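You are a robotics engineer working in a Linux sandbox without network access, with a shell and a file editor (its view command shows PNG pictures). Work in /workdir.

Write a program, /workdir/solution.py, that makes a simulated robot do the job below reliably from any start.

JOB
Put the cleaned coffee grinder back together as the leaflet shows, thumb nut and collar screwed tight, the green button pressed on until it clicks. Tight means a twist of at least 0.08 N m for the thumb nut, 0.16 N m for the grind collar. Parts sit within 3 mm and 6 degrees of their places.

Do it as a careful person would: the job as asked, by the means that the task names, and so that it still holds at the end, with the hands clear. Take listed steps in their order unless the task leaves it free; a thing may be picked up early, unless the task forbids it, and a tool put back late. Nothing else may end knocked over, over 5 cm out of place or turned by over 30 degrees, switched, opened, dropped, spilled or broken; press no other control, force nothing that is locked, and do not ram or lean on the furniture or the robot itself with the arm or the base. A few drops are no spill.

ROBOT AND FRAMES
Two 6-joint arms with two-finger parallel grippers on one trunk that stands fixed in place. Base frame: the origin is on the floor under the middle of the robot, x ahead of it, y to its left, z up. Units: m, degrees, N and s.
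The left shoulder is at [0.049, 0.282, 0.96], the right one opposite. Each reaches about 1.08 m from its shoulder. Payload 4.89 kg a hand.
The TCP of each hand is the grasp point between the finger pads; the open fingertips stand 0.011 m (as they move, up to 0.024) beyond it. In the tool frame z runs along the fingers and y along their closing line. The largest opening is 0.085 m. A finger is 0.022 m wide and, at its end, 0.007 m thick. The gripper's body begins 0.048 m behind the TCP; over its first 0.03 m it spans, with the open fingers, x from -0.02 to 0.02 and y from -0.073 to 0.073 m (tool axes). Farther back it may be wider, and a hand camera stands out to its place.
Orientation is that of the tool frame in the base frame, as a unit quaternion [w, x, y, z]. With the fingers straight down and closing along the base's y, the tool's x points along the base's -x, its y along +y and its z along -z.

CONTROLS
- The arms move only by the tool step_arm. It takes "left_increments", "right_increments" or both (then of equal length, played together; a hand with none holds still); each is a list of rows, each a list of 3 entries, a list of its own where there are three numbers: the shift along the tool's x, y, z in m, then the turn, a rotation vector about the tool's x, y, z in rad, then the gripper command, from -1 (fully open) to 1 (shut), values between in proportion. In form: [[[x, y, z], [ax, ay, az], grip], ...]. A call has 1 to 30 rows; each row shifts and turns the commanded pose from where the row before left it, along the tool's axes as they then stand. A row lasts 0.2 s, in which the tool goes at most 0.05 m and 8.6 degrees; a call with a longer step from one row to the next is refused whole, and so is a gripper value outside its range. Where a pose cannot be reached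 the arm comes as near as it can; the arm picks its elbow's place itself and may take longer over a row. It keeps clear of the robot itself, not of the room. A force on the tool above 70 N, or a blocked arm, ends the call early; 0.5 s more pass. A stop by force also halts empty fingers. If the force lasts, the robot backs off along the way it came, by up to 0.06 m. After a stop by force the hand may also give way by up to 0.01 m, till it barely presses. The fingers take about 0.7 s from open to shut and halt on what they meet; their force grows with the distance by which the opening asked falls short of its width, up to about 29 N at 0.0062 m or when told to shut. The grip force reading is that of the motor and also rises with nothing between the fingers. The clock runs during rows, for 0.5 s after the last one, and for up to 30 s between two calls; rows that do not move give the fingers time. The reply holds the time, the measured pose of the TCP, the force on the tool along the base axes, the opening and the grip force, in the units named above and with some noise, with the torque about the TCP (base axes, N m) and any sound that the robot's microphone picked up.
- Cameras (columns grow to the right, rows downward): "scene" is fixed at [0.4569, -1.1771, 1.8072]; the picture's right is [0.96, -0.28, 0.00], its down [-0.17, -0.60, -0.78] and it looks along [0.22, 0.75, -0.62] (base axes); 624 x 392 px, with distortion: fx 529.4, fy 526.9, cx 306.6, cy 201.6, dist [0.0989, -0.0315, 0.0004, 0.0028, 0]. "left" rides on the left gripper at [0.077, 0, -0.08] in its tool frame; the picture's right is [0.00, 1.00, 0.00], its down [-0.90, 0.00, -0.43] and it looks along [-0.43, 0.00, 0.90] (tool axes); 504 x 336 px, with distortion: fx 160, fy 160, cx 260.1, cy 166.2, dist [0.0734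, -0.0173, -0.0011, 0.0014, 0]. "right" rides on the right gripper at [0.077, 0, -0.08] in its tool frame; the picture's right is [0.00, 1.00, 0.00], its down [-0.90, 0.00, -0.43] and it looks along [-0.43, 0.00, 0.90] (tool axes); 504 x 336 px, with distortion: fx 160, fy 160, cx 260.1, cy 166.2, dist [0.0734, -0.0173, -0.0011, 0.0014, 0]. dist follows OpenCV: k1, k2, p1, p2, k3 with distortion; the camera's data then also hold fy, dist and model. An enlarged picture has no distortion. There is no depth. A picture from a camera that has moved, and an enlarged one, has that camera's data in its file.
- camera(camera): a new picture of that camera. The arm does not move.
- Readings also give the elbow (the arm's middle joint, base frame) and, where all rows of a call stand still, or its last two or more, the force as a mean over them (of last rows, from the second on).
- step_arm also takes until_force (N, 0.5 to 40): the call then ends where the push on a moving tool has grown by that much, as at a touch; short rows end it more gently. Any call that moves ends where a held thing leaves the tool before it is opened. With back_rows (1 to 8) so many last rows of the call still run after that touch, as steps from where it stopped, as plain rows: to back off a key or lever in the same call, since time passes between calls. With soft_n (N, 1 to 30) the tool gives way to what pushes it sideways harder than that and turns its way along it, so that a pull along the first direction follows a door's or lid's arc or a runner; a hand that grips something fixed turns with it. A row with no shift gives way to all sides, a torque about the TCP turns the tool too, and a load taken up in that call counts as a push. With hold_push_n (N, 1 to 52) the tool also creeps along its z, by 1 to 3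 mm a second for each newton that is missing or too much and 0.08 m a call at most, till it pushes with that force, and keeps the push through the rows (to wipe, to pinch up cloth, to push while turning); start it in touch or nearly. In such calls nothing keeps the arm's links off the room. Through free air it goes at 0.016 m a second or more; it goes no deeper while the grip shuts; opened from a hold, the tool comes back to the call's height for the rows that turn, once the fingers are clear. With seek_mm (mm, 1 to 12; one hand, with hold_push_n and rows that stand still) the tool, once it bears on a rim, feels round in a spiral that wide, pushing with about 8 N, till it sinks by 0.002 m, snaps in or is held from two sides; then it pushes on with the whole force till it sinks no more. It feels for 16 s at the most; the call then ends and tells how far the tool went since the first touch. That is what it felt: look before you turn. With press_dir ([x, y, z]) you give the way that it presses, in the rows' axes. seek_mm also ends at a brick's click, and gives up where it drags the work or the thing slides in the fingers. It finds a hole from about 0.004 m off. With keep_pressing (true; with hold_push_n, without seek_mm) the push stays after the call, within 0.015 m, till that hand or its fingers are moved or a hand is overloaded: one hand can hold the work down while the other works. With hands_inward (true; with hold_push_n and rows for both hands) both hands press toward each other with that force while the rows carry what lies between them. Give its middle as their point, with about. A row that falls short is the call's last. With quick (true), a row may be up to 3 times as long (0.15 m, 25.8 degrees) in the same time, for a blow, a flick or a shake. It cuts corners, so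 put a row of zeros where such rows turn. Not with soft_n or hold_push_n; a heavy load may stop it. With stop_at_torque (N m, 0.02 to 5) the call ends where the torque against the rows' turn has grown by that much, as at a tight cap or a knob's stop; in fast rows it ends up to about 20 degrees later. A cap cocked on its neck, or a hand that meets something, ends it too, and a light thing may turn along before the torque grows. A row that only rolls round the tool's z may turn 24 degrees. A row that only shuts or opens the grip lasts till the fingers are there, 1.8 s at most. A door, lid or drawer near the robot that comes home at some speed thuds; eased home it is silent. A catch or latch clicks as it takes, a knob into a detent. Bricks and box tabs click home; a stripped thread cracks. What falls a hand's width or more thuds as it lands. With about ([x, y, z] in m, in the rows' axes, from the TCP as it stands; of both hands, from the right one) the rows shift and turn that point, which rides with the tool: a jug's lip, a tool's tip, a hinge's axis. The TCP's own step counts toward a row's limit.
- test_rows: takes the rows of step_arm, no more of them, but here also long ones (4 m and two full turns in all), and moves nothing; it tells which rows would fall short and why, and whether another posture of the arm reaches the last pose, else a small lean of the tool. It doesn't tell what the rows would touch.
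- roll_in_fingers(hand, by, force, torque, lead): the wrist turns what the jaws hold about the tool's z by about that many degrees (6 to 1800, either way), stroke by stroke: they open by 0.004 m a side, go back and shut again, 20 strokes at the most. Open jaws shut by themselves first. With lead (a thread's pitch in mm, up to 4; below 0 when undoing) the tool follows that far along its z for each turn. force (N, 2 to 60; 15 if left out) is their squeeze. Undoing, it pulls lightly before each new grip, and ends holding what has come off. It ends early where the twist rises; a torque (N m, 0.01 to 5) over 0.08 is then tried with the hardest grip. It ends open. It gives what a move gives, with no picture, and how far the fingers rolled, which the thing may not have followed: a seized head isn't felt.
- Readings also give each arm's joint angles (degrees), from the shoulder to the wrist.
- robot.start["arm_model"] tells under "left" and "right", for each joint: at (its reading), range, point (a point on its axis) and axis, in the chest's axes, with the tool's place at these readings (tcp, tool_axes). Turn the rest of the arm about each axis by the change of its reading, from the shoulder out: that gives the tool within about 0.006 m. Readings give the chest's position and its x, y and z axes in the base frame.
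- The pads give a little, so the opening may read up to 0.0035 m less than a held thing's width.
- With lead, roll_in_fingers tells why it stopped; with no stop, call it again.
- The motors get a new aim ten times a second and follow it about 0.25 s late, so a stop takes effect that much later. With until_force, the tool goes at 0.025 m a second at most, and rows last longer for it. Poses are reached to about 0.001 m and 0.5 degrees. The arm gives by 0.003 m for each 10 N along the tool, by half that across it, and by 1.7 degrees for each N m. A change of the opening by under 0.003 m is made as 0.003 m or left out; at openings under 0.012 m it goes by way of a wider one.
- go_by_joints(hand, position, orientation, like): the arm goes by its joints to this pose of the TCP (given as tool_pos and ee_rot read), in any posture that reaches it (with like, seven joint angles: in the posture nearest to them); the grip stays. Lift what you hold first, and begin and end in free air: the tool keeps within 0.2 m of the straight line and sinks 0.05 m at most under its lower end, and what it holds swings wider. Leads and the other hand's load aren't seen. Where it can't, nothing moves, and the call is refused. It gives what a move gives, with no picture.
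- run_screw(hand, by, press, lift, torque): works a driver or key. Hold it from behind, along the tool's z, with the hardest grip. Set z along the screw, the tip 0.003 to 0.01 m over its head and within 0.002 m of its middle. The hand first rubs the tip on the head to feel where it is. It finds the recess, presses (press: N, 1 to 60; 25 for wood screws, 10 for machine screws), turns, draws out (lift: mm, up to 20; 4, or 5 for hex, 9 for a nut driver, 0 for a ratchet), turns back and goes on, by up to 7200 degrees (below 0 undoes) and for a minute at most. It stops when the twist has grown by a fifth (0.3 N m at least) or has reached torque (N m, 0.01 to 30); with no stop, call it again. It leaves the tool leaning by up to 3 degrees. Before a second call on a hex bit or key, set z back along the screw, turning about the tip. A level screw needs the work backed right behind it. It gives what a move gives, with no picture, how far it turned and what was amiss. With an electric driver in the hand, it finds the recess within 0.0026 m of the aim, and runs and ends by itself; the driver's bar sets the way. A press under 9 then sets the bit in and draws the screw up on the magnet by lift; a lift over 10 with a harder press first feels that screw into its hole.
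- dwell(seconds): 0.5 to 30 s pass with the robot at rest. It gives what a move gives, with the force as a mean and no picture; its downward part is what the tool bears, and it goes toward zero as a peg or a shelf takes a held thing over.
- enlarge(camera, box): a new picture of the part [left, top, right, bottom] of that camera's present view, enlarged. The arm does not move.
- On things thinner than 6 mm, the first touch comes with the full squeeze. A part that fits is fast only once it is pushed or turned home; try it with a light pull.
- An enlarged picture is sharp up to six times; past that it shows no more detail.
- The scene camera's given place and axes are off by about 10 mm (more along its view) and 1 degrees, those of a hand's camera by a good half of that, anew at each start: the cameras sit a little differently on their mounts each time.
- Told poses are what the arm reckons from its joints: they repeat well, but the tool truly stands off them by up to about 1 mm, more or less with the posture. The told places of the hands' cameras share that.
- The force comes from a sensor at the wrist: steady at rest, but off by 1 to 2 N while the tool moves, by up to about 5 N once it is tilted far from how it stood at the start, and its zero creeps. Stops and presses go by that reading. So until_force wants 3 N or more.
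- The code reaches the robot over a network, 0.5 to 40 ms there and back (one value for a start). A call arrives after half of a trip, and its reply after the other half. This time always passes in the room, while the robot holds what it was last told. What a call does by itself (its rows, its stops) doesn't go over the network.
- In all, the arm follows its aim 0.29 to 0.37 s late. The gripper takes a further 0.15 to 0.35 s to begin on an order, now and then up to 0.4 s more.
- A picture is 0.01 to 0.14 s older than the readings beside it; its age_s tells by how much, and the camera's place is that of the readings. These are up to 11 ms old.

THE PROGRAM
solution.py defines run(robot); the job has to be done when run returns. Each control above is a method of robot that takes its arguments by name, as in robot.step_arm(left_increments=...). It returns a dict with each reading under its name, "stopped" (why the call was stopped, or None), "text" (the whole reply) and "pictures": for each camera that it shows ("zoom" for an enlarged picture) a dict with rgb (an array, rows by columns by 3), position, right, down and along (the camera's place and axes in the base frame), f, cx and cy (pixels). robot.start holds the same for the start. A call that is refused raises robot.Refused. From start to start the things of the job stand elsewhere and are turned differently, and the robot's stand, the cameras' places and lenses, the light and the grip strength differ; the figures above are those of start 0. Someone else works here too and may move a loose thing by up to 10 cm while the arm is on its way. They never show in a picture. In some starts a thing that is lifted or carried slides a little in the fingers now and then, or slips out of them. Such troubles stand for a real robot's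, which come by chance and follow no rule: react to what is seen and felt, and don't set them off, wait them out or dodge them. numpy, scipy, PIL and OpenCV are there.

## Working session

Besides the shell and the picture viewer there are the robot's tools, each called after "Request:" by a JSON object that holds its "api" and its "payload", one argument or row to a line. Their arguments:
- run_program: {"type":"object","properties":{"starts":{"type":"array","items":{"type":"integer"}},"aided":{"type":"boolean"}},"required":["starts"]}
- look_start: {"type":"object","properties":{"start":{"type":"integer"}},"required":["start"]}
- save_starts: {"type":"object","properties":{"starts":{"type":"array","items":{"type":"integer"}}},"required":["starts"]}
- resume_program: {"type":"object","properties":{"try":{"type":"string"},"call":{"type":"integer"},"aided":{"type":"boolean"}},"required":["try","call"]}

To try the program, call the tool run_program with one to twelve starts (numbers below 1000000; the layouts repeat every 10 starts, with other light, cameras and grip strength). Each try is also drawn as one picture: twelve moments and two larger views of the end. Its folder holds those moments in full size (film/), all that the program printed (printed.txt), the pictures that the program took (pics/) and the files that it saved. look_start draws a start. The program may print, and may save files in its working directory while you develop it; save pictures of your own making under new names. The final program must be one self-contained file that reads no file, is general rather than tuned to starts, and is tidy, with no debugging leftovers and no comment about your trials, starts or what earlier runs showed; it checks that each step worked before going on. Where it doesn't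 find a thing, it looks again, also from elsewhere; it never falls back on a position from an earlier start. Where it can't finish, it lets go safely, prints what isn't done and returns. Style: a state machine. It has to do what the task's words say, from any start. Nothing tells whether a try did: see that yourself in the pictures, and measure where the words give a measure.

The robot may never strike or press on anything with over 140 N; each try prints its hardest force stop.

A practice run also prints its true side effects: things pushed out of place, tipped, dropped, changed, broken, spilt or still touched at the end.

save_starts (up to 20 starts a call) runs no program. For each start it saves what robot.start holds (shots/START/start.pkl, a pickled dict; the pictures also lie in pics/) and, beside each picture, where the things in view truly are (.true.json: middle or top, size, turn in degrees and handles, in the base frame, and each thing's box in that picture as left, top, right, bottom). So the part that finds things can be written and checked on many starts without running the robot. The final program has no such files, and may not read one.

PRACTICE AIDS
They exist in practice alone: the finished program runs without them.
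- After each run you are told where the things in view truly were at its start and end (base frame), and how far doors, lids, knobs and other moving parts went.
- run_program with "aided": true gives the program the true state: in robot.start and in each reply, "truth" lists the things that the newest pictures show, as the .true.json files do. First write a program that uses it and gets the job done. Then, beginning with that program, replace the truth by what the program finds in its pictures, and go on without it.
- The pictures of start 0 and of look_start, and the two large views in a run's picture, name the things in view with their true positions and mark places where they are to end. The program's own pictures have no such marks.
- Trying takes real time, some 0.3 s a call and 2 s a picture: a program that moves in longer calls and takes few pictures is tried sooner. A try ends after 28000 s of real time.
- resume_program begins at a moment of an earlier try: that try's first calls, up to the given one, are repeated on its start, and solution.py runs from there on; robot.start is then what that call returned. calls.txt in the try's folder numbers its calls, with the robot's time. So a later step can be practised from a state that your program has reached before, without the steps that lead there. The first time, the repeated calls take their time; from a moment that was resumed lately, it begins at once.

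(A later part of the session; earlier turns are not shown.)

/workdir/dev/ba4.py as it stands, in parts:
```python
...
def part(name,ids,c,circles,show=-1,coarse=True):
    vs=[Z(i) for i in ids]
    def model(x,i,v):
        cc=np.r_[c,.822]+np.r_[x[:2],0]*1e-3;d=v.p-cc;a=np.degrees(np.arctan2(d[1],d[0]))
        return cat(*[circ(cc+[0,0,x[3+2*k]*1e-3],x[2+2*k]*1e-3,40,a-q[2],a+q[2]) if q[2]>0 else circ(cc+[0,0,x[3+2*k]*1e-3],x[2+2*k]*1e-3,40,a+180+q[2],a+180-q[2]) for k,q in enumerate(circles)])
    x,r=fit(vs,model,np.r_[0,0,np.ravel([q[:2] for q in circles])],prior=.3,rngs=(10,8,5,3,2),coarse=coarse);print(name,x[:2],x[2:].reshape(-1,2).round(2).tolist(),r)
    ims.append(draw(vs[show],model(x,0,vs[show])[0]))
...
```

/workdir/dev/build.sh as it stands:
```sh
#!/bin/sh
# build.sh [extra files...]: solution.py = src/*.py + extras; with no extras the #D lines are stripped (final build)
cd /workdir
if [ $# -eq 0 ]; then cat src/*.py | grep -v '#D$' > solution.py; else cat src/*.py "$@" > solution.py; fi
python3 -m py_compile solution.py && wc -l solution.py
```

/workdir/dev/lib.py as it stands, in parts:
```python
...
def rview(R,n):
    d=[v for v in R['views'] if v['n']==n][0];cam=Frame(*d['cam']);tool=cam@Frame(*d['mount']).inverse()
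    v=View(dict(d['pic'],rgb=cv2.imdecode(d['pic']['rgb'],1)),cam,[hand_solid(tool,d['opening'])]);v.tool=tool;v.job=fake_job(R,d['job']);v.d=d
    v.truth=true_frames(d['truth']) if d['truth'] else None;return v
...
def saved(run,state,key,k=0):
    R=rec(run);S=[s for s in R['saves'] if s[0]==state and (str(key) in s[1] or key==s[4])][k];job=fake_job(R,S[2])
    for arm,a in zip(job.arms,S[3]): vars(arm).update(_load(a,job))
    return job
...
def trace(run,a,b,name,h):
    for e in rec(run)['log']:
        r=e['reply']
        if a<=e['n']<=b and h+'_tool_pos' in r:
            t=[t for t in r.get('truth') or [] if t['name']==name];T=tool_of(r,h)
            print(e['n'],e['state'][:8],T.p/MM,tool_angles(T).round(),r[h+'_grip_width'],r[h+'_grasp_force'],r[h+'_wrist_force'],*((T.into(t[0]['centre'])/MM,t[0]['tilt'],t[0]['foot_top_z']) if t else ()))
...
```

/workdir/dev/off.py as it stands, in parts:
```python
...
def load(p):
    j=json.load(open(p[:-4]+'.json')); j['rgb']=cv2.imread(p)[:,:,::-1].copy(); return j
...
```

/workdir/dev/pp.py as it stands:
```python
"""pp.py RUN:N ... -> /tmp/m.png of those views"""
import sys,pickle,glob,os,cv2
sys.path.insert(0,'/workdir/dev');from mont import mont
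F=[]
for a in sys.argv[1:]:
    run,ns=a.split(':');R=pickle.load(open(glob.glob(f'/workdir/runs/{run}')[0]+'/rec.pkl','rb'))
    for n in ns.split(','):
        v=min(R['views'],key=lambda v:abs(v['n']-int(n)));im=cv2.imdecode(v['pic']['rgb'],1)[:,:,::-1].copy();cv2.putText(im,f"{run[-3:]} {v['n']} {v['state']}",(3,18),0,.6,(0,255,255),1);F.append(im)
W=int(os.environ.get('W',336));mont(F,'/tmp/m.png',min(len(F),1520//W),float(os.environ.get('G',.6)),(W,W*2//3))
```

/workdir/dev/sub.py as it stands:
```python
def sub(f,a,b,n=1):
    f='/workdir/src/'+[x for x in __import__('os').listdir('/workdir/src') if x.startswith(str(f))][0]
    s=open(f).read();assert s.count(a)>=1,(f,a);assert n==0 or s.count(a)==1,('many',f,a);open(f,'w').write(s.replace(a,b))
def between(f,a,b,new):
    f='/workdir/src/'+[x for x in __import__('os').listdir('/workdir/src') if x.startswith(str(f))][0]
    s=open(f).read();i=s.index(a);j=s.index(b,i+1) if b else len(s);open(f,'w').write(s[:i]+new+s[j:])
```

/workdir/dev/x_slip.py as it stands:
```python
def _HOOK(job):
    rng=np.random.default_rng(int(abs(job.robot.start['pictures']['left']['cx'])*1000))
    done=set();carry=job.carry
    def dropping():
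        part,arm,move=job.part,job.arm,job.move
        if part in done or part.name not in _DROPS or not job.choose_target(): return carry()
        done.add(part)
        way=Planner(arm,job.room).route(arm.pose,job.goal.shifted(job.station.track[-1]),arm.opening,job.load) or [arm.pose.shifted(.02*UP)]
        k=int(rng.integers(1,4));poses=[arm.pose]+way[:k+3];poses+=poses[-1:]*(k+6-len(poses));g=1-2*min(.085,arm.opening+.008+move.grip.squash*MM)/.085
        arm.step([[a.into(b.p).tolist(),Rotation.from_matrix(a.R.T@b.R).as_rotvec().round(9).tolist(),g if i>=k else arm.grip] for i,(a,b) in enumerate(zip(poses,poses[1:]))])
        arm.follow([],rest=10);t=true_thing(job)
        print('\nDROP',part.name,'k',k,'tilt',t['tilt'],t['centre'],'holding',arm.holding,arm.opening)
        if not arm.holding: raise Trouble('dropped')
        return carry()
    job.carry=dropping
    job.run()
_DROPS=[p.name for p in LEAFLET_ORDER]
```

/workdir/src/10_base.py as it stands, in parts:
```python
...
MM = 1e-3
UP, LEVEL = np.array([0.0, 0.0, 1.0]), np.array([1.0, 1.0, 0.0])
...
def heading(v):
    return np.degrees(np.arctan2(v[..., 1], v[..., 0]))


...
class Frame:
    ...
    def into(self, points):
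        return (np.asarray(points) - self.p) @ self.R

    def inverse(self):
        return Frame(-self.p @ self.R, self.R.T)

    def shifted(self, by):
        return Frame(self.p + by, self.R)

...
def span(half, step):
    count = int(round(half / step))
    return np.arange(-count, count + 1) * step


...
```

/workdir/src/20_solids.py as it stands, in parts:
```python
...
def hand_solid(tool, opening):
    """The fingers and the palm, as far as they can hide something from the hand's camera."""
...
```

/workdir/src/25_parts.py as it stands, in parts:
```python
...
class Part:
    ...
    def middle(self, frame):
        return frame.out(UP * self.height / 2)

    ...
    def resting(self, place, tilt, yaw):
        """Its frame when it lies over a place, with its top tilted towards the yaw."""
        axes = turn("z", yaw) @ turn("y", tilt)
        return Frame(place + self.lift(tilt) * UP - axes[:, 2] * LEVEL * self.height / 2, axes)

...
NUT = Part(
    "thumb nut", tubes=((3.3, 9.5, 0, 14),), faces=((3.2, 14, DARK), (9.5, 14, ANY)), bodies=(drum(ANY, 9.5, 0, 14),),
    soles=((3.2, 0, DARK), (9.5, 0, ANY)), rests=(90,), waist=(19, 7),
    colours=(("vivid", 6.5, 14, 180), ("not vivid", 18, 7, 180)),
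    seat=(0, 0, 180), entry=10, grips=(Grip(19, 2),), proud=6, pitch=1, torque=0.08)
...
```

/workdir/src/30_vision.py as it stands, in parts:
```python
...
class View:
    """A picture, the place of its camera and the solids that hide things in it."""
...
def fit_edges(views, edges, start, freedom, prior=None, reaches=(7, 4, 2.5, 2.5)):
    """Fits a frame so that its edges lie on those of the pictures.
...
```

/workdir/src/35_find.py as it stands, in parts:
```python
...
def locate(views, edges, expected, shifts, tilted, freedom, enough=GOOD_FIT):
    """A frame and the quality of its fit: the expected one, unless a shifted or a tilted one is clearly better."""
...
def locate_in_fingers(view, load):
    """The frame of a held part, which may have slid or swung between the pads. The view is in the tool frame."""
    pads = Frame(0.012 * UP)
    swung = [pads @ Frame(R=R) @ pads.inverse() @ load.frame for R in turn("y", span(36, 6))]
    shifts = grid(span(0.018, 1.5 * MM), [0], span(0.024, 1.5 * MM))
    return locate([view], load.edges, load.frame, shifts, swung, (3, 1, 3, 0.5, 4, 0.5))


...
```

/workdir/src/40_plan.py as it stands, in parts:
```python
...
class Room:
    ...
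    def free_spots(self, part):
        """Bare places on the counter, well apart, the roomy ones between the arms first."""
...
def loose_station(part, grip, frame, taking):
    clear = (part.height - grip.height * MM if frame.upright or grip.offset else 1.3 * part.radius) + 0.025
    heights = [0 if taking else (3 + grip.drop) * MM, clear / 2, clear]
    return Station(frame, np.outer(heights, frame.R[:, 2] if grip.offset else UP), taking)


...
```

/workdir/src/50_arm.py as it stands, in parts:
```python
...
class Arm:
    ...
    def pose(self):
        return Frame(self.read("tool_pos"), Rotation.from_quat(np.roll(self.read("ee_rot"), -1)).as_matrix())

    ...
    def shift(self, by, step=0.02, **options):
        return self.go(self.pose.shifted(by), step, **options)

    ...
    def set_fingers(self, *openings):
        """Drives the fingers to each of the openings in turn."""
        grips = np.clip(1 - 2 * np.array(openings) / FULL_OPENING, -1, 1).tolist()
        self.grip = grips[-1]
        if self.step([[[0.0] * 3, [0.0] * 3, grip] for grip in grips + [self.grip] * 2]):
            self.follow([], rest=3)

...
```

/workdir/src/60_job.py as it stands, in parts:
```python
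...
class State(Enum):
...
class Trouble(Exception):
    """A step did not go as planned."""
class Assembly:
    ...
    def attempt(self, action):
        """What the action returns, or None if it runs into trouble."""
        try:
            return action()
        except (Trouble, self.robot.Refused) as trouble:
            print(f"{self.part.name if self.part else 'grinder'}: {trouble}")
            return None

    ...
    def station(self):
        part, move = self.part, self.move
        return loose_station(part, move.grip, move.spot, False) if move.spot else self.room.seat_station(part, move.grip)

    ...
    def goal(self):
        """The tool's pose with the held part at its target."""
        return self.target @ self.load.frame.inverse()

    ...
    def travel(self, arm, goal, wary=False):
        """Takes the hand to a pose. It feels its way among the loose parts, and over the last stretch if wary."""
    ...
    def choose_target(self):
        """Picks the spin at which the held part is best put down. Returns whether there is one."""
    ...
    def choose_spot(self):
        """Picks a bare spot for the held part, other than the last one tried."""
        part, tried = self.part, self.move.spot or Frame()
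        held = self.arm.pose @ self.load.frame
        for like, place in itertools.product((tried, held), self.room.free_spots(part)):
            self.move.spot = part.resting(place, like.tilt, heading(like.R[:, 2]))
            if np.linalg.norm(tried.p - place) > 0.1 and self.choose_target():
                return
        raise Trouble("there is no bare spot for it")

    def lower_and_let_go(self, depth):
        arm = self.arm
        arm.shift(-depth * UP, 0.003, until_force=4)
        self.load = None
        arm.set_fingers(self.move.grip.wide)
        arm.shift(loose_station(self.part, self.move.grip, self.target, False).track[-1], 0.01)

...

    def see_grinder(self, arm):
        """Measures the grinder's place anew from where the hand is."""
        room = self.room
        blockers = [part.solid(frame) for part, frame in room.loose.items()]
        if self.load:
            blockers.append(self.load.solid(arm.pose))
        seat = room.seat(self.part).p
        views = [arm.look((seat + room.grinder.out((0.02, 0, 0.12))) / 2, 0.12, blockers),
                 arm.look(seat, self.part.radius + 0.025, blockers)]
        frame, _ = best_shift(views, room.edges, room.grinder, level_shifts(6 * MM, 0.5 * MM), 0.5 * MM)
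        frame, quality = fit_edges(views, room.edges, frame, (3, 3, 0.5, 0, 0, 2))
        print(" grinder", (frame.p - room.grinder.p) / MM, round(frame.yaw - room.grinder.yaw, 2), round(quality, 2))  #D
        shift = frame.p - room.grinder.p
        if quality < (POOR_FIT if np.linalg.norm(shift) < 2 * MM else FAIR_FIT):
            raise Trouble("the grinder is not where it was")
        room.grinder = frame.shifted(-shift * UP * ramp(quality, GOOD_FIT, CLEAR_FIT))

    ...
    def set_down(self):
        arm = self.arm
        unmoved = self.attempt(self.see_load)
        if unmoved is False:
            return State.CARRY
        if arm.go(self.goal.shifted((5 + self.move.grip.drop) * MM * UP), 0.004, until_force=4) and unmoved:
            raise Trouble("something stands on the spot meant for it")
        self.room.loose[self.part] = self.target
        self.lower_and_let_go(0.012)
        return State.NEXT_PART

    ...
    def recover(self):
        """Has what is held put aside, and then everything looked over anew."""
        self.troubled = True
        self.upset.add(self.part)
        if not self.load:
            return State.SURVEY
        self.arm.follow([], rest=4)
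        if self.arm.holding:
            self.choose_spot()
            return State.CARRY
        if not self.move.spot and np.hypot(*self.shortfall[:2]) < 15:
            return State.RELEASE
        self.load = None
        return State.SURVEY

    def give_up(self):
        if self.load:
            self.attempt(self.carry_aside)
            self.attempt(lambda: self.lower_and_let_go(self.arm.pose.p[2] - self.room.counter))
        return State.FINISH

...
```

```bash
cd /workdir && python3 - <<'E'
import sys;sys.path.insert(0,'dev')
from sub import *
sub(60,'''        for like, place in itertools.product((tried, held), self.room.free_spots(part)):
            self.move.spot = part.resting(place, like.tilt, heading(like.R[:, 2]))
''','''        for like, place, yaw in itertools.product((tried, held), self.room.free_spots(part), range(0, 360, 45)):
            self.move.spot = part.resting(place, like.tilt, yaw)
''')
E
sed -i 's/rng.integers(1,4)/rng.integers(2,4)/; s/^_DROPS=.*/_DROPS=[p.name for p in (CUP,CONE,NUT,RING,COLLAR,LID)]/' dev/x_slip.py
sed -i 's/^    job.carry=dropping/    job.carry=dropping;search=job.search\n    job.search=lambda: State.GIVE_UP if job.visits[State.SEARCH,job.part]>5 else search()/' dev/x_slip.py
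dev/build.sh dev/rec.py dev/x_slip.py
```

```text
2188 solution.py
```

Request:
{"api": "run_program", "payload": {
  "starts": [82,84,88],
  "aided": true
}}

```text
start 82: the program ran to its end; ended at 478 s after 250 calls; force stops 0; side effects: none; picture: runs/041_start82/film.png
truly, at the start (base frame, m): grinder body middle [0.82, -0.048, 0.917], turned -95.0 degrees; paddle wheel middle [0.73, 0.1, 0.828], turned 35.0 degrees; cone burr middle [0.805, 0.068, 0.831], turned -111.0 degrees; ring burr middle [0.876, 0.087, 0.835], turned -9.0 degrees; gasket middle [0.994, 0.011, 0.827], turned -77.0 degrees; bean hopper middle [0.711, -0.205, 0.864], turned -74.0 degrees; finger guard middle [0.746, 0.324, 0.849], turned -161.0 degrees; hopper lid middle [0.642, -0.528, 0.836], turned 164.0 degrees; grounds cup middle [1.001, 0.223, 0.857], turned -166.0 degrees; thumb nut middle [0.753, -0.358, 0.829], turned 104.0 degrees; grind collar middle [0.825, 0.235, 0.847], turned 112.0 degrees; start button middle [0.901, 0.177, 0.829], turned 84.0 degrees
truly, at the end (base frame, m): grinder body middle [0.82, -0.048, 0.917], turned -95.0 degrees; paddle wheel middle [0.859, -0.052, 0.978], turned 35.0 degrees; cone burr middle [0.79, 0.429, 0.836], turned 180.0 degrees; ring burr middle [0.876, 0.087, 0.835], turned -9.0 degrees; gasket middle [0.994, 0.011, 0.827], turned -77.0 degrees; bean hopper middle [0.711, -0.205, 0.864], turned -74.0 degrees; finger guard middle [0.746, 0.324, 0.849], turned -161.0 degrees; hopper lid middle [0.642, -0.528, 0.836], turned 164.0 degrees; grounds cup middle [0.774, -0.044, 0.871], turned 168.0 degrees; thumb nut middle [0.753, -0.358, 0.829], turned 104.0 degrees; grind collar middle [0.825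, 0.235, 0.847], turned 112.0 degrees; start button middle [0.735, -0.093, 0.844], turned 87.0 degrees
truly, parts that move: top workshop drawer slides from 0 (shut) to 306 (open) mm: 0 at the start, 0 to 0 on the way, 0 at the end; top plan drawer slides from 0 (shut) to 306 (open) mm: 0 at the start, 0 to 0 on the way, 0 at the end; third workshop drawer slides from 0 (shut) to 306 (open) mm: 0 at the start, 0 to 0 on the way, 0 at the end; third plan drawer slides from 0 (shut) to 306 (open) mm: 0 at the start, 0 to 0 on the way, 0 at the end; top guest drawer slides from 0 (shut) to 306 (open) mm: 0 at the start, 0 to 0 on the way, 0 at the end
last finish:cone burr calls 250 time 478.0 cpu 89

start 84: the program ran to its end; ended at 1455 s after 759 calls; force stops 0; side effects: none; picture: runs/041_start84/film.png
truly, at the start (base frame, m): grinder body middle [0.793, 0.203, 0.917], turned -82.0 degrees; paddle wheel middle [0.98, 0.251, 0.828], turned 77.0 degrees; cone burr middle [0.732, 0.579, 0.831], turned -163.0 degrees; ring burr middle [0.598, 0.583, 0.835], turned -4.0 degrees; gasket middle [0.637, 0.33, 0.827], turned -74.0 degrees; bean hopper middle [0.736, 0.014, 0.864], turned -65.0 degrees; finger guard middle [0.733, 0.345, 0.849], turned 144.0 degrees; hopper lid middle [0.77, -0.127, 0.836], turned -72.0 degrees; grounds cup middle [0.683, 0.436, 0.857], turned -57.0 degrees; thumb nut middle [0.861, -0.207, 0.829], turned -106.0 degrees; grind collar middle [0.848, 0.365, 0.847], turned 49.0 degrees; start button middle [0.776, 0.495, 0.829], turned 120.0 degrees
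truly, at the end (base frame, m): grinder body middle [0.793, 0.203, 0.917], turned -82.0 degrees; bean hopper middle [0.832, 0.209, 1.054], turned -64.0 degrees; finger guard middle [0.833, 0.209, 1.046], turned -145.0 degrees; hopper lid middle [0.833, 0.209, 1.104], turned -68.0 degrees; grounds cup middle [0.747, 0.195, 0.871], turned 38.0 degrees; grind collar middle [0.833, 0.208, 0.997], turned 54.0 degrees; start button middle [0.72, 0.139, 0.844], turned 121.0 degrees
truly, parts that move: top workshop drawer slides from 0 (shut) to 306 (open) mm: 0 at the start, 0 to 0 on the way, 0 at the end; top plan drawer slides from 0 (shut) to 306 (open) mm: 0 at the start, 0 to 0 on the way, 0 at the end; third workshop drawer slides from 0 (shut) to 306 (open) mm: 0 at the start, 0 to 0 on the way, 0 at the end; third plan drawer slides from 0 (shut) to 306 (open) mm: 0 at the start, 0 to 0 on the way, 0 at the end; top guest drawer slides from 0 (shut) to 306 (open) mm: 0 at the start, 0 to 0 on the way, 0 at the end; top service drawer slides from 0 (shut) to 264 (open) mm: 0 at the start, 0 to 0 on the way, 0 at the end; third guest drawer slides from 0 (shut) to 306 (open) mm: 0 at the start, 0 to 0 on the way, 0 at the end; top spare drawer slides from 0 (shut) to 306 (open) mm: 0 at the start, 0 to 0 on the way, 0 at the end
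last finish:hopper lid calls 759 time 1454.6 cpu 187

start 88: the program ran to its end; ended at 1185 s after 654 calls; force stops 0; side effects: none; picture: runs/041_start88/film.png
truly, at the start (base frame, m): grinder body middle [0.809, 0.144, 0.917], turned 96.0 degrees; paddle wheel middle [0.74, 0.367, 0.828], turned 87.0 degrees; cone burr middle [0.718, 0.494, 0.831], turned -156.0 degrees; ring burr middle [0.859, 0.337, 0.835], turned 136.0 degrees; gasket middle [0.809, 0.595, 0.827], turned 151.0 degrees; bean hopper middle [0.765, -0.041, 0.864], turned -73.0 degrees; finger guard middle [0.756, 0.274, 0.849], turned -124.0 degrees; hopper lid middle [0.752, -0.259, 0.836], turned 72.0 degrees; grounds cup middle [1.018, 0.26, 0.857], turned 5.0 degrees; thumb nut middle [0.775, -0.144, 0.829], turned -30.0 degrees; grind collar middle [0.803, 0.48, 0.847], turned -19.0 degrees; start button middle [0.952, 0.391, 0.829], turned -126.0 degrees
truly, at the end (base frame, m): grinder body middle [0.809, 0.144, 0.917], turned 96.0 degrees; paddle wheel middle [0.77, 0.14, 0.978], turned 85.0 degrees; cone burr middle [0.769, 0.14, 0.993], turned -165.0 degrees; ring burr middle [0.859, 0.337, 0.835], turned 136.0 degrees; gasket middle [0.809, 0.595, 0.827], turned 151.0 degrees; bean hopper middle [0.765, -0.041, 0.864], turned -73.0 degrees; finger guard middle [0.756, 0.274, 0.849], turned -124.0 degrees; hopper lid middle [0.752, -0.259, 0.836], turned 72.0 degrees; grounds cup middle [0.854, 0.149, 0.871], turned -128.0 degrees; thumb nut middle [0.885, -0.205, 0.831], turned -20.0 degrees; grind collar middle [0.789, 0.495, 0.847], turned -14.0 degrees; start button middle [0.884, 0.204, 0.844], turned -165.0 degrees
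truly, parts that move: top workshop drawer slides from 0 (shut) to 306 (open) mm: 0 at the start, 0 to 0 on the way, 0 at the end; top plan drawer slides from 0 (shut) to 306 (open) mm: 0 at the start, 0 to 0 on the way, 0 at the end; third workshop drawer slides from 0 (shut) to 306 (open) mm: 0 at the start, 0 to 0 on the way, 0 at the end; third plan drawer slides from 0 (shut) to 306 (open) mm: 0 at the start, 0 to 0 on the way, 0 at the end; top service drawer slides from 0 (shut) to 264 (open) mm: 0 at the start, 0 to 0 on the way, 0 at the end; top guest drawer slides from 0 (shut) to 306 (open) mm: 0 at the start, 0 to 0 on the way, 0 at the end; third guest drawer slides from 0 (shut) to 306 (open) mm: 0 at the start, 0 to 0 on the way, 0 at the end
last finish:thumb nut calls 654 time 1185.5 cpu 462
```

```bash
cd /workdir && grep -h "DROP" runs/041_*/log.txt; awk '/DROP cone/,0' runs/041_start82/log.txt | grep -v '^ seen\|^grinder\|^ lies' | cut -c1-150 | head -40; echo; awk '/DROP thumb/,0' runs/041_start88/log.txt | grep -v '^ seen\|^grinder\|^ lies' | cut -c1-150 | head -16; grep "====\|truth xy" runs/041_start84/log.txt | cut -c1-130
```

```text
DROP grounds cup k 2 tilt 90 [1.026, 0.306, 0.85] holding False 0.0
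DROP cone burr k 2 tilt 0 [0.805, 0.068, 0.873] holding False 0.0
DROP grounds cup k 2 tilt 90 [0.635, 0.426, 0.85] holding False 0.0
DROP cone burr k 2 tilt 0 [0.733, 0.575, 0.831] holding False 0.0
DROP thumb nut k 2 tilt 180 [0.872, -0.24, 0.829] holding False 0.0
DROP ring burr k 2 tilt 180 [0.644, 0.643, 0.835] holding False 0.0
DROP grind collar k 2 tilt 0 [0.84, 0.368, 0.847] holding False 0.0
DROP hopper lid k 2 tilt 0 [0.733, -0.115, 0.836] holding False 0.0
DROP grounds cup k 2 tilt 91 [0.828, 0.445, 0.849] holding False 0.0
DROP cone burr k 2 tilt 0 [0.729, 0.448, 0.831] holding False 0.0
DROP thumb nut k 2 tilt 90 [0.885, -0.205, 0.831] holding False 0.0
DROP cone burr k 2 tilt 0 [0.805, 0.068, 0.873] holding False 0.0
cone burr: dropped
[189] recover [190] survey grinder scores [np.float64(0.52), np.float64(0.48), np.float64(0.44), np.float64(0.41)] 0.63 [ 0. -2.  0.]
[199] search  seen finger guard [0.48 0.49] 0.98
missing []
[215] next_part [215] inspect  lies cone burr 180/0:0.64 90/-55:0.47 90/-53:0.47 0/0:0.37 90/137:0.24
 truly [ -0.78  36.79 -41.36] 0
 truly [ -1.03  36.94 -41.36] 0
[222] plan ==== cone burr left [-142.5   48.     0. ] 26.5 132.0 6.53 (array([0.8 , 0.44, 0.84]), 90)
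[222] approach  seen cone burr [-0.29 -0.87] 0.9
[227] grasp  width 0.026 34.0 [-0.67  3.21  1.19] [0.05 0.29 0.81]
[230] carry [232] set_down  in hand [ 16.33   0.19 -20.57] 0.0 0.86
[233] carry cone burr: it cannot be put down as it is held
[233] recover cone burr: there is no bare spot for it
[234] recover cone burr: there is no bare spot for it
[235] recover cone burr: there is no bare spot for it
[236] recover cone burr: there is no bare spot for it
[237] recover cone burr: there is no bare spot for it
[238] recover cone burr: there is no bare spot for it
[239] recover cone burr: there is no bare spot for it
[240] recover cone burr: there is no bare spot for it
[241] recover cone burr: there is no bare spot for it
[242] recover cone burr: there is no bare spot for it
[243] recover cone burr: there is no bare spot for it
[244] recover cone burr: there is no bare spot for it
[245] recover cone burr: there is no bare spot for it
[246] give_up cone burr: there is no bare spot for it
   [247] stop: row 16 (left hand): touch
[249] finish Not done: still to be fitted are cone burr, thumb nut, ring burr, gasket, grind collar, bean hopper, finger guard, hopper lid.

DROP thumb nut k 2 tilt 90 [0.885, -0.205, 0.831] holding False 0.0
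thumb nut: dropped
[242] recover [243] survey grinder scores [np.float64(0.74), np.float64(0.65), np.float64(0.64), np.float64(0.54)] 0.71 [ 20. -10.   0.]
[252] search  seen hopper lid [ 0.32 -0.01] 0.89
missing []
[267] next_part [267] inspect  lies thumb nut 90/68:0.51 90/68:0.51 90/-112:0.51 0/0:0.26
 truly [-0.06 -0.76  1.03] 90
 truly [ 0.28 -1.04  1.03] 90
[274] plan thumb nut: no hand can take it to its seat
[274] recover [274] survey grinder scores [np.float64(0.72), np.float64(0.64), np.float64(0.63), np.float64(0.53)] 0.68 [ 20. -10.   0.]
[281] search  seen hopper lid [ 0.35 -0.3 ] 0.89
missing []
[296] next_part [296] inspect  lies thumb nut 90/70:0.67 90/-110:0.67 90/-110:0.67 0/0:0.30
 truly [ 0.09 -1.6   1.23] 90
 truly [ 0.38 -1.01  1.23] 90
[303] plan thumb nut: no hand can take it to its seat
[39] make_room [39] next_part [39] plan ==== green button left [-97.5  10.    0. ] 22 -10 0.09 None
    truth xy [121.06  52.23] z [15. 30.] tilt 0 yaw -157 body [0.793, 0.203] -82.0
    truth xy [121.06  52.23] z [14. 29.] tilt 0 yaw -157 body [0.793, 0.203] -82.0
[64] next_part [64] plan ==== grounds cup left [-142.5   20.     0. ] 55 -20 0.63 None
[105] plan ==== grounds cup left [166.85  48.     0.  ] 55 42.0 0.15 (array([0.66, 0.71, 0.82]), 0)
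[123] plan ==== grounds cup left [-165.   20.    0.] 55 -20 0.62 None
    truth xy [86.67  1.52] z [14. 84.] tilt 0 yaw 120 body [0.793, 0.203] -82.0
[153] next_part [153] plan ==== paddle wheel left [-30. -20.   0.] 41 20 1.32 None
    truth xy [-0.31  0.62] z [150. 162.] tilt 0 yaw 159 body [0.793, 0.203] -82.0
[172] next_part [172] plan ==== cone burr left [90.  0.  0.] 26.5 0 0.02 None
[214] plan ==== cone burr left [0. 0. 0.] 26.5 0 0.02 None
    truth xy [0.68 0.48] z [162. 180.] tilt 0 yaw -106 body [0.793, 0.203] -82.0
[232] next_part [232] plan ==== thumb nut right [-127.5   40.     0. ] 19 -40 2.19 None
[273] plan ==== thumb nut right [-127.5   40.     0. ] 19 -40 2.19 None
    truth xy [-0.31  0.62] z [186. 200.] tilt 180 yaw -154 body [0.793, 0.203] -82.0
    truth xy [-0.31  0.62] z [180. 194.] tilt 180 yaw -153 body [0.793, 0.203] -82.0
[363] next_part [363] plan ==== ring burr left [85.38  0.    0.  ] 42.5 0 0.14 None
[403] plan ==== ring burr left [45. 48. -0.] 44 132.0 5.0 (array([0.65, 0.46, 0.84]), 90)
[418] plan ==== ring burr left [-45. -38.   0.] 44 -142.0 5.24 (array([0.63, 0.46, 0.84]), 90)
[503] plan ==== ring burr left [43.54 48.    0.  ] 44 42.0 0.23 (array([0.64, 0.47, 0.82]), 0)
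[523] plan ==== ring burr left [0. 0. 0.] 42.5 0 0.03 None
[527] plan ==== ring burr left [7.55 0.   0.  ] 42.5 0 0.02 None
    truth xy [-0.31  0.62] z [158. 184.] tilt 0 yaw 2 body [0.793, 0.203] -82.0
[564] next_part [564] plan ==== gasket left [90.  0.  0.] 36 0 0.02 None
    truth xy [-0.31  0.62] z [179. 190.] tilt 0 yaw 4 body [0.793, 0.203] -82.0
[582] next_part [582] plan ==== grind collar left [0. 0. 0.] 60 0 0.02 None
[618] plan ==== grind collar left [127.5   0.    0. ] 60 0 0.02 None
    truth xy [-0.31  0.62] z [154. 204.] tilt 0 yaw 134 body [0.793, 0.203] -82.0
    truth xy [-0.31  0.62] z [150. 200.] tilt 0 yaw 136 body [0.793, 0.203] -82.0
[675] next_part [675] plan ==== bean hopper left [30.  0.  0.] 4 0 0.02 None
    truth xy [ 0.54 -0.51] z [190. 275.] tilt 0 yaw 18 body [0.793, 0.203] -82.0
[690] next_part [690] plan ==== finger guard left [52.5 10.   0. ] 14 -10 0.85 None
    truth xy [-0.45 -0.37] z [197. 252.] tilt 0 yaw -63 body [0.793, 0.203] -82.0
[706] next_part [706] plan ==== hopper lid left [127.5  10.    0. ] 21 -10 0.09 None
[740] plan ==== hopper lid left [-165.   10.    0.] 21 -10 0.08 None
    truth xy [-0.45 -0.37] z [268. 297.] tilt 0 yaw 14 body [0.793, 0.203] -82.0
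```

```bash
cd /workdir && python3 dev/pp.py 041_start88:271,274 041_start82:219,227,233 && dev/py <<'E'
job=saved('041_start88','plan',274);room=job.room;f=room.loose[NUT]
print(room.leaflet.into(NUT.middle(f))/MM,room.leaflet.yaw,heading(f.R[:,2]))
trace('041_start82',222,234,'cone burr','left')
E
```

```text
[10.49 10.64  9.52] -177.00000000000003 69.33887493632042
223 approach [743.9 105.8 912.1] [ 90. -20.   0.] 0.0424 0.1 [-0.5, 0.8, -0.8]
224 approach [791.3  98.6 962.3] [-122.   42.   -0.] 0.0424 0.1 [-0.3, 2.8, -1.1]
225 approach [796.2  98.  927.8] [-142.   48.   -0.] 0.0424 0.1 [-0.1, 3.0, 0.2]
226 approach [795.7  98.5 888.7] [-143.   48.   -0.] 0.0424 0.1 [-0.4, 3.2, 0.3]
228 grasp:co [795.9  98.  846.3] [-142.   48.    1.] 0.0424 0.1 [-0.2, 3.1, 0.7]
229 grasp:co [795.7  98.2 846.9] [-142.   48.    0.] 0.026 34.0 [-0.7, 3.1, 1.3] [-4.66 -0.36 18.6 ] 180 [0.822, 0.84]
230 grasp:co [795.8  98.2 888.5] [-142.   48.    0.] 0.026 33.3 [-0.4, 3.5, -0.6] [-4.42 -0.42 18.28] 180 [0.864, 0.881]
231 carry:co [801.7 443.7 928.6] [-90. -42.  -0.] 0.026 33.4 [1.1, -1.3, 1.7] [-3.91 -0.69 17.7 ] 90 [0.901, 0.935]
232 carry:co [799.7 442.7 888.5] [-90. -42.  -0.] 0.026 33.6 [0.5, -1.4, 2.0] [-3.98 -0.69 17.62] 90 [0.861, 0.895]
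234 recover: [799.7 442.7 888.6] [-90. -42.  -0.] 0.026 33.9 [0.7, -1.1, 1.9] [-3.91 -0.69 17.7 ] 90 [0.861, 0.895]
```

View /tmp/m.png

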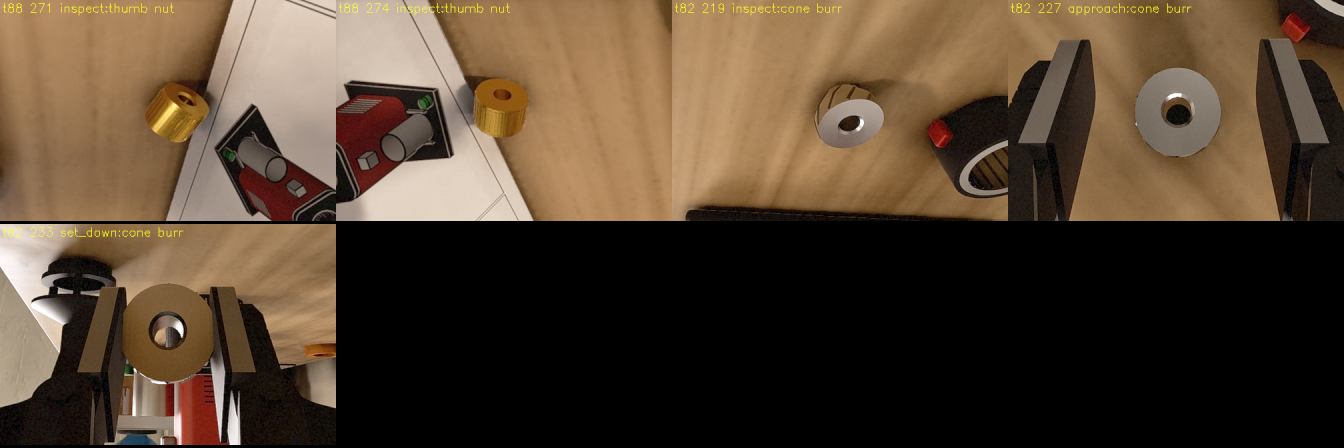

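```bash
cd /workdir && python3 - <<'E'
import sys;sys.path.insert(0,'dev')
from sub import *
sub(35,'span(0.024, 1.5 * MM))\n    return locate([view], load','np.arange(-0.006, 0.025, 1.5 * MM))\n    return locate([view], load')
sub(60,'''        """Picks a bare spot for the held part, other than the last one tried."""''','''        """Picks a bare spot for the held part, other than the last one tried. Returns whether there is one."""''')
sub(60,'''self.choose_target():
                return
        raise Trouble("there is no bare spot for it")
''','''self.choose_target():
                return True
        return False
''')
between(60,'    def lower_and_let_go(self, depth):','    def see_grinder','''    def lower_and_let_go(self):
        arm = self.arm
        arm.shift((self.room.counter - arm.pose.p[2]) * UP, 0.003, until_force=4)
        self.load = None
        arm.set_fingers(self.move.grip.wide)
        arm.shift(loose_station(self.part, self.move.grip, self.target, False).track[-1], 0.01)

    def carry_aside(self):
        if self.choose_spot():
            self.travel(self.arm, self.goal.shifted(self.station.track[-1]))

''')
sub(60,'self.lower_and_let_go(0.012)','self.lower_and_let_go()')
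sub(60,'self.attempt(lambda: self.lower_and_let_go(self.arm.pose.p[2] - self.room.counter))','self.attempt(self.lower_and_let_go)')
sub(60,'''        if self.arm.holding:
            self.choose_spot()
            return State.CARRY
        if not self.move.spot''','''        if self.arm.holding and self.choose_spot():
            return State.CARRY
        if self.arm.holding:
            self.lower_and_let_go()
        elif not self.move.spot''')
E
dev/py <<'E'
R=rec('041_start82');v=rview(R,233);job=saved('041_start82','set_down',232)
v=View(dict(v.d['pic'],rgb=cv2.imdecode(v.d['pic']['rgb'],1)),Frame(*v.d['mount']),[hand_solid(Frame(),v.d['opening'])])
f,q=locate_in_fingers(v,job.load);print((f.p-job.load.frame.p)/MM,(job.load.frame.inverse()@f).tilt,q)
f,q=fit_edges([v],job.load.edges,job.load.frame,(1,1,1,0,0,0),reaches=(9,5,3,3));print((f.p-job.load.frame.p)/MM,q)
E
grep -h " in hand" runs/03[4-9]*/log.txt | sed 's/.*in hand//' | tr -d '[]' | awk '{if ($1*$1+$2*$2+$3*$3>9 || $4>3) print}'
```

```text
[ 0.69 -0.09 -0.59] 1.7075472925031877e-06 0.484375
[ 0.69 -0.09 -0.59] 0.484375
 -0.03  0.21  3.12 0.0 0.89
  1.13 -0.41  7.7  0.0 0.91
 -2.56 -0.1   3.92 0.0 0.91
 -3.    0.04  0.08 0.0 0.56
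  0.01  0.27 10.54 0.0 0.87
 1.87 0.5  2.49 2.4 0.81
```

```bash
cd /workdir && rm -rf keep/v042 && cp -r src keep/v042 && dev/build.sh dev/rec.py
```

```text
2171 solution.py
```

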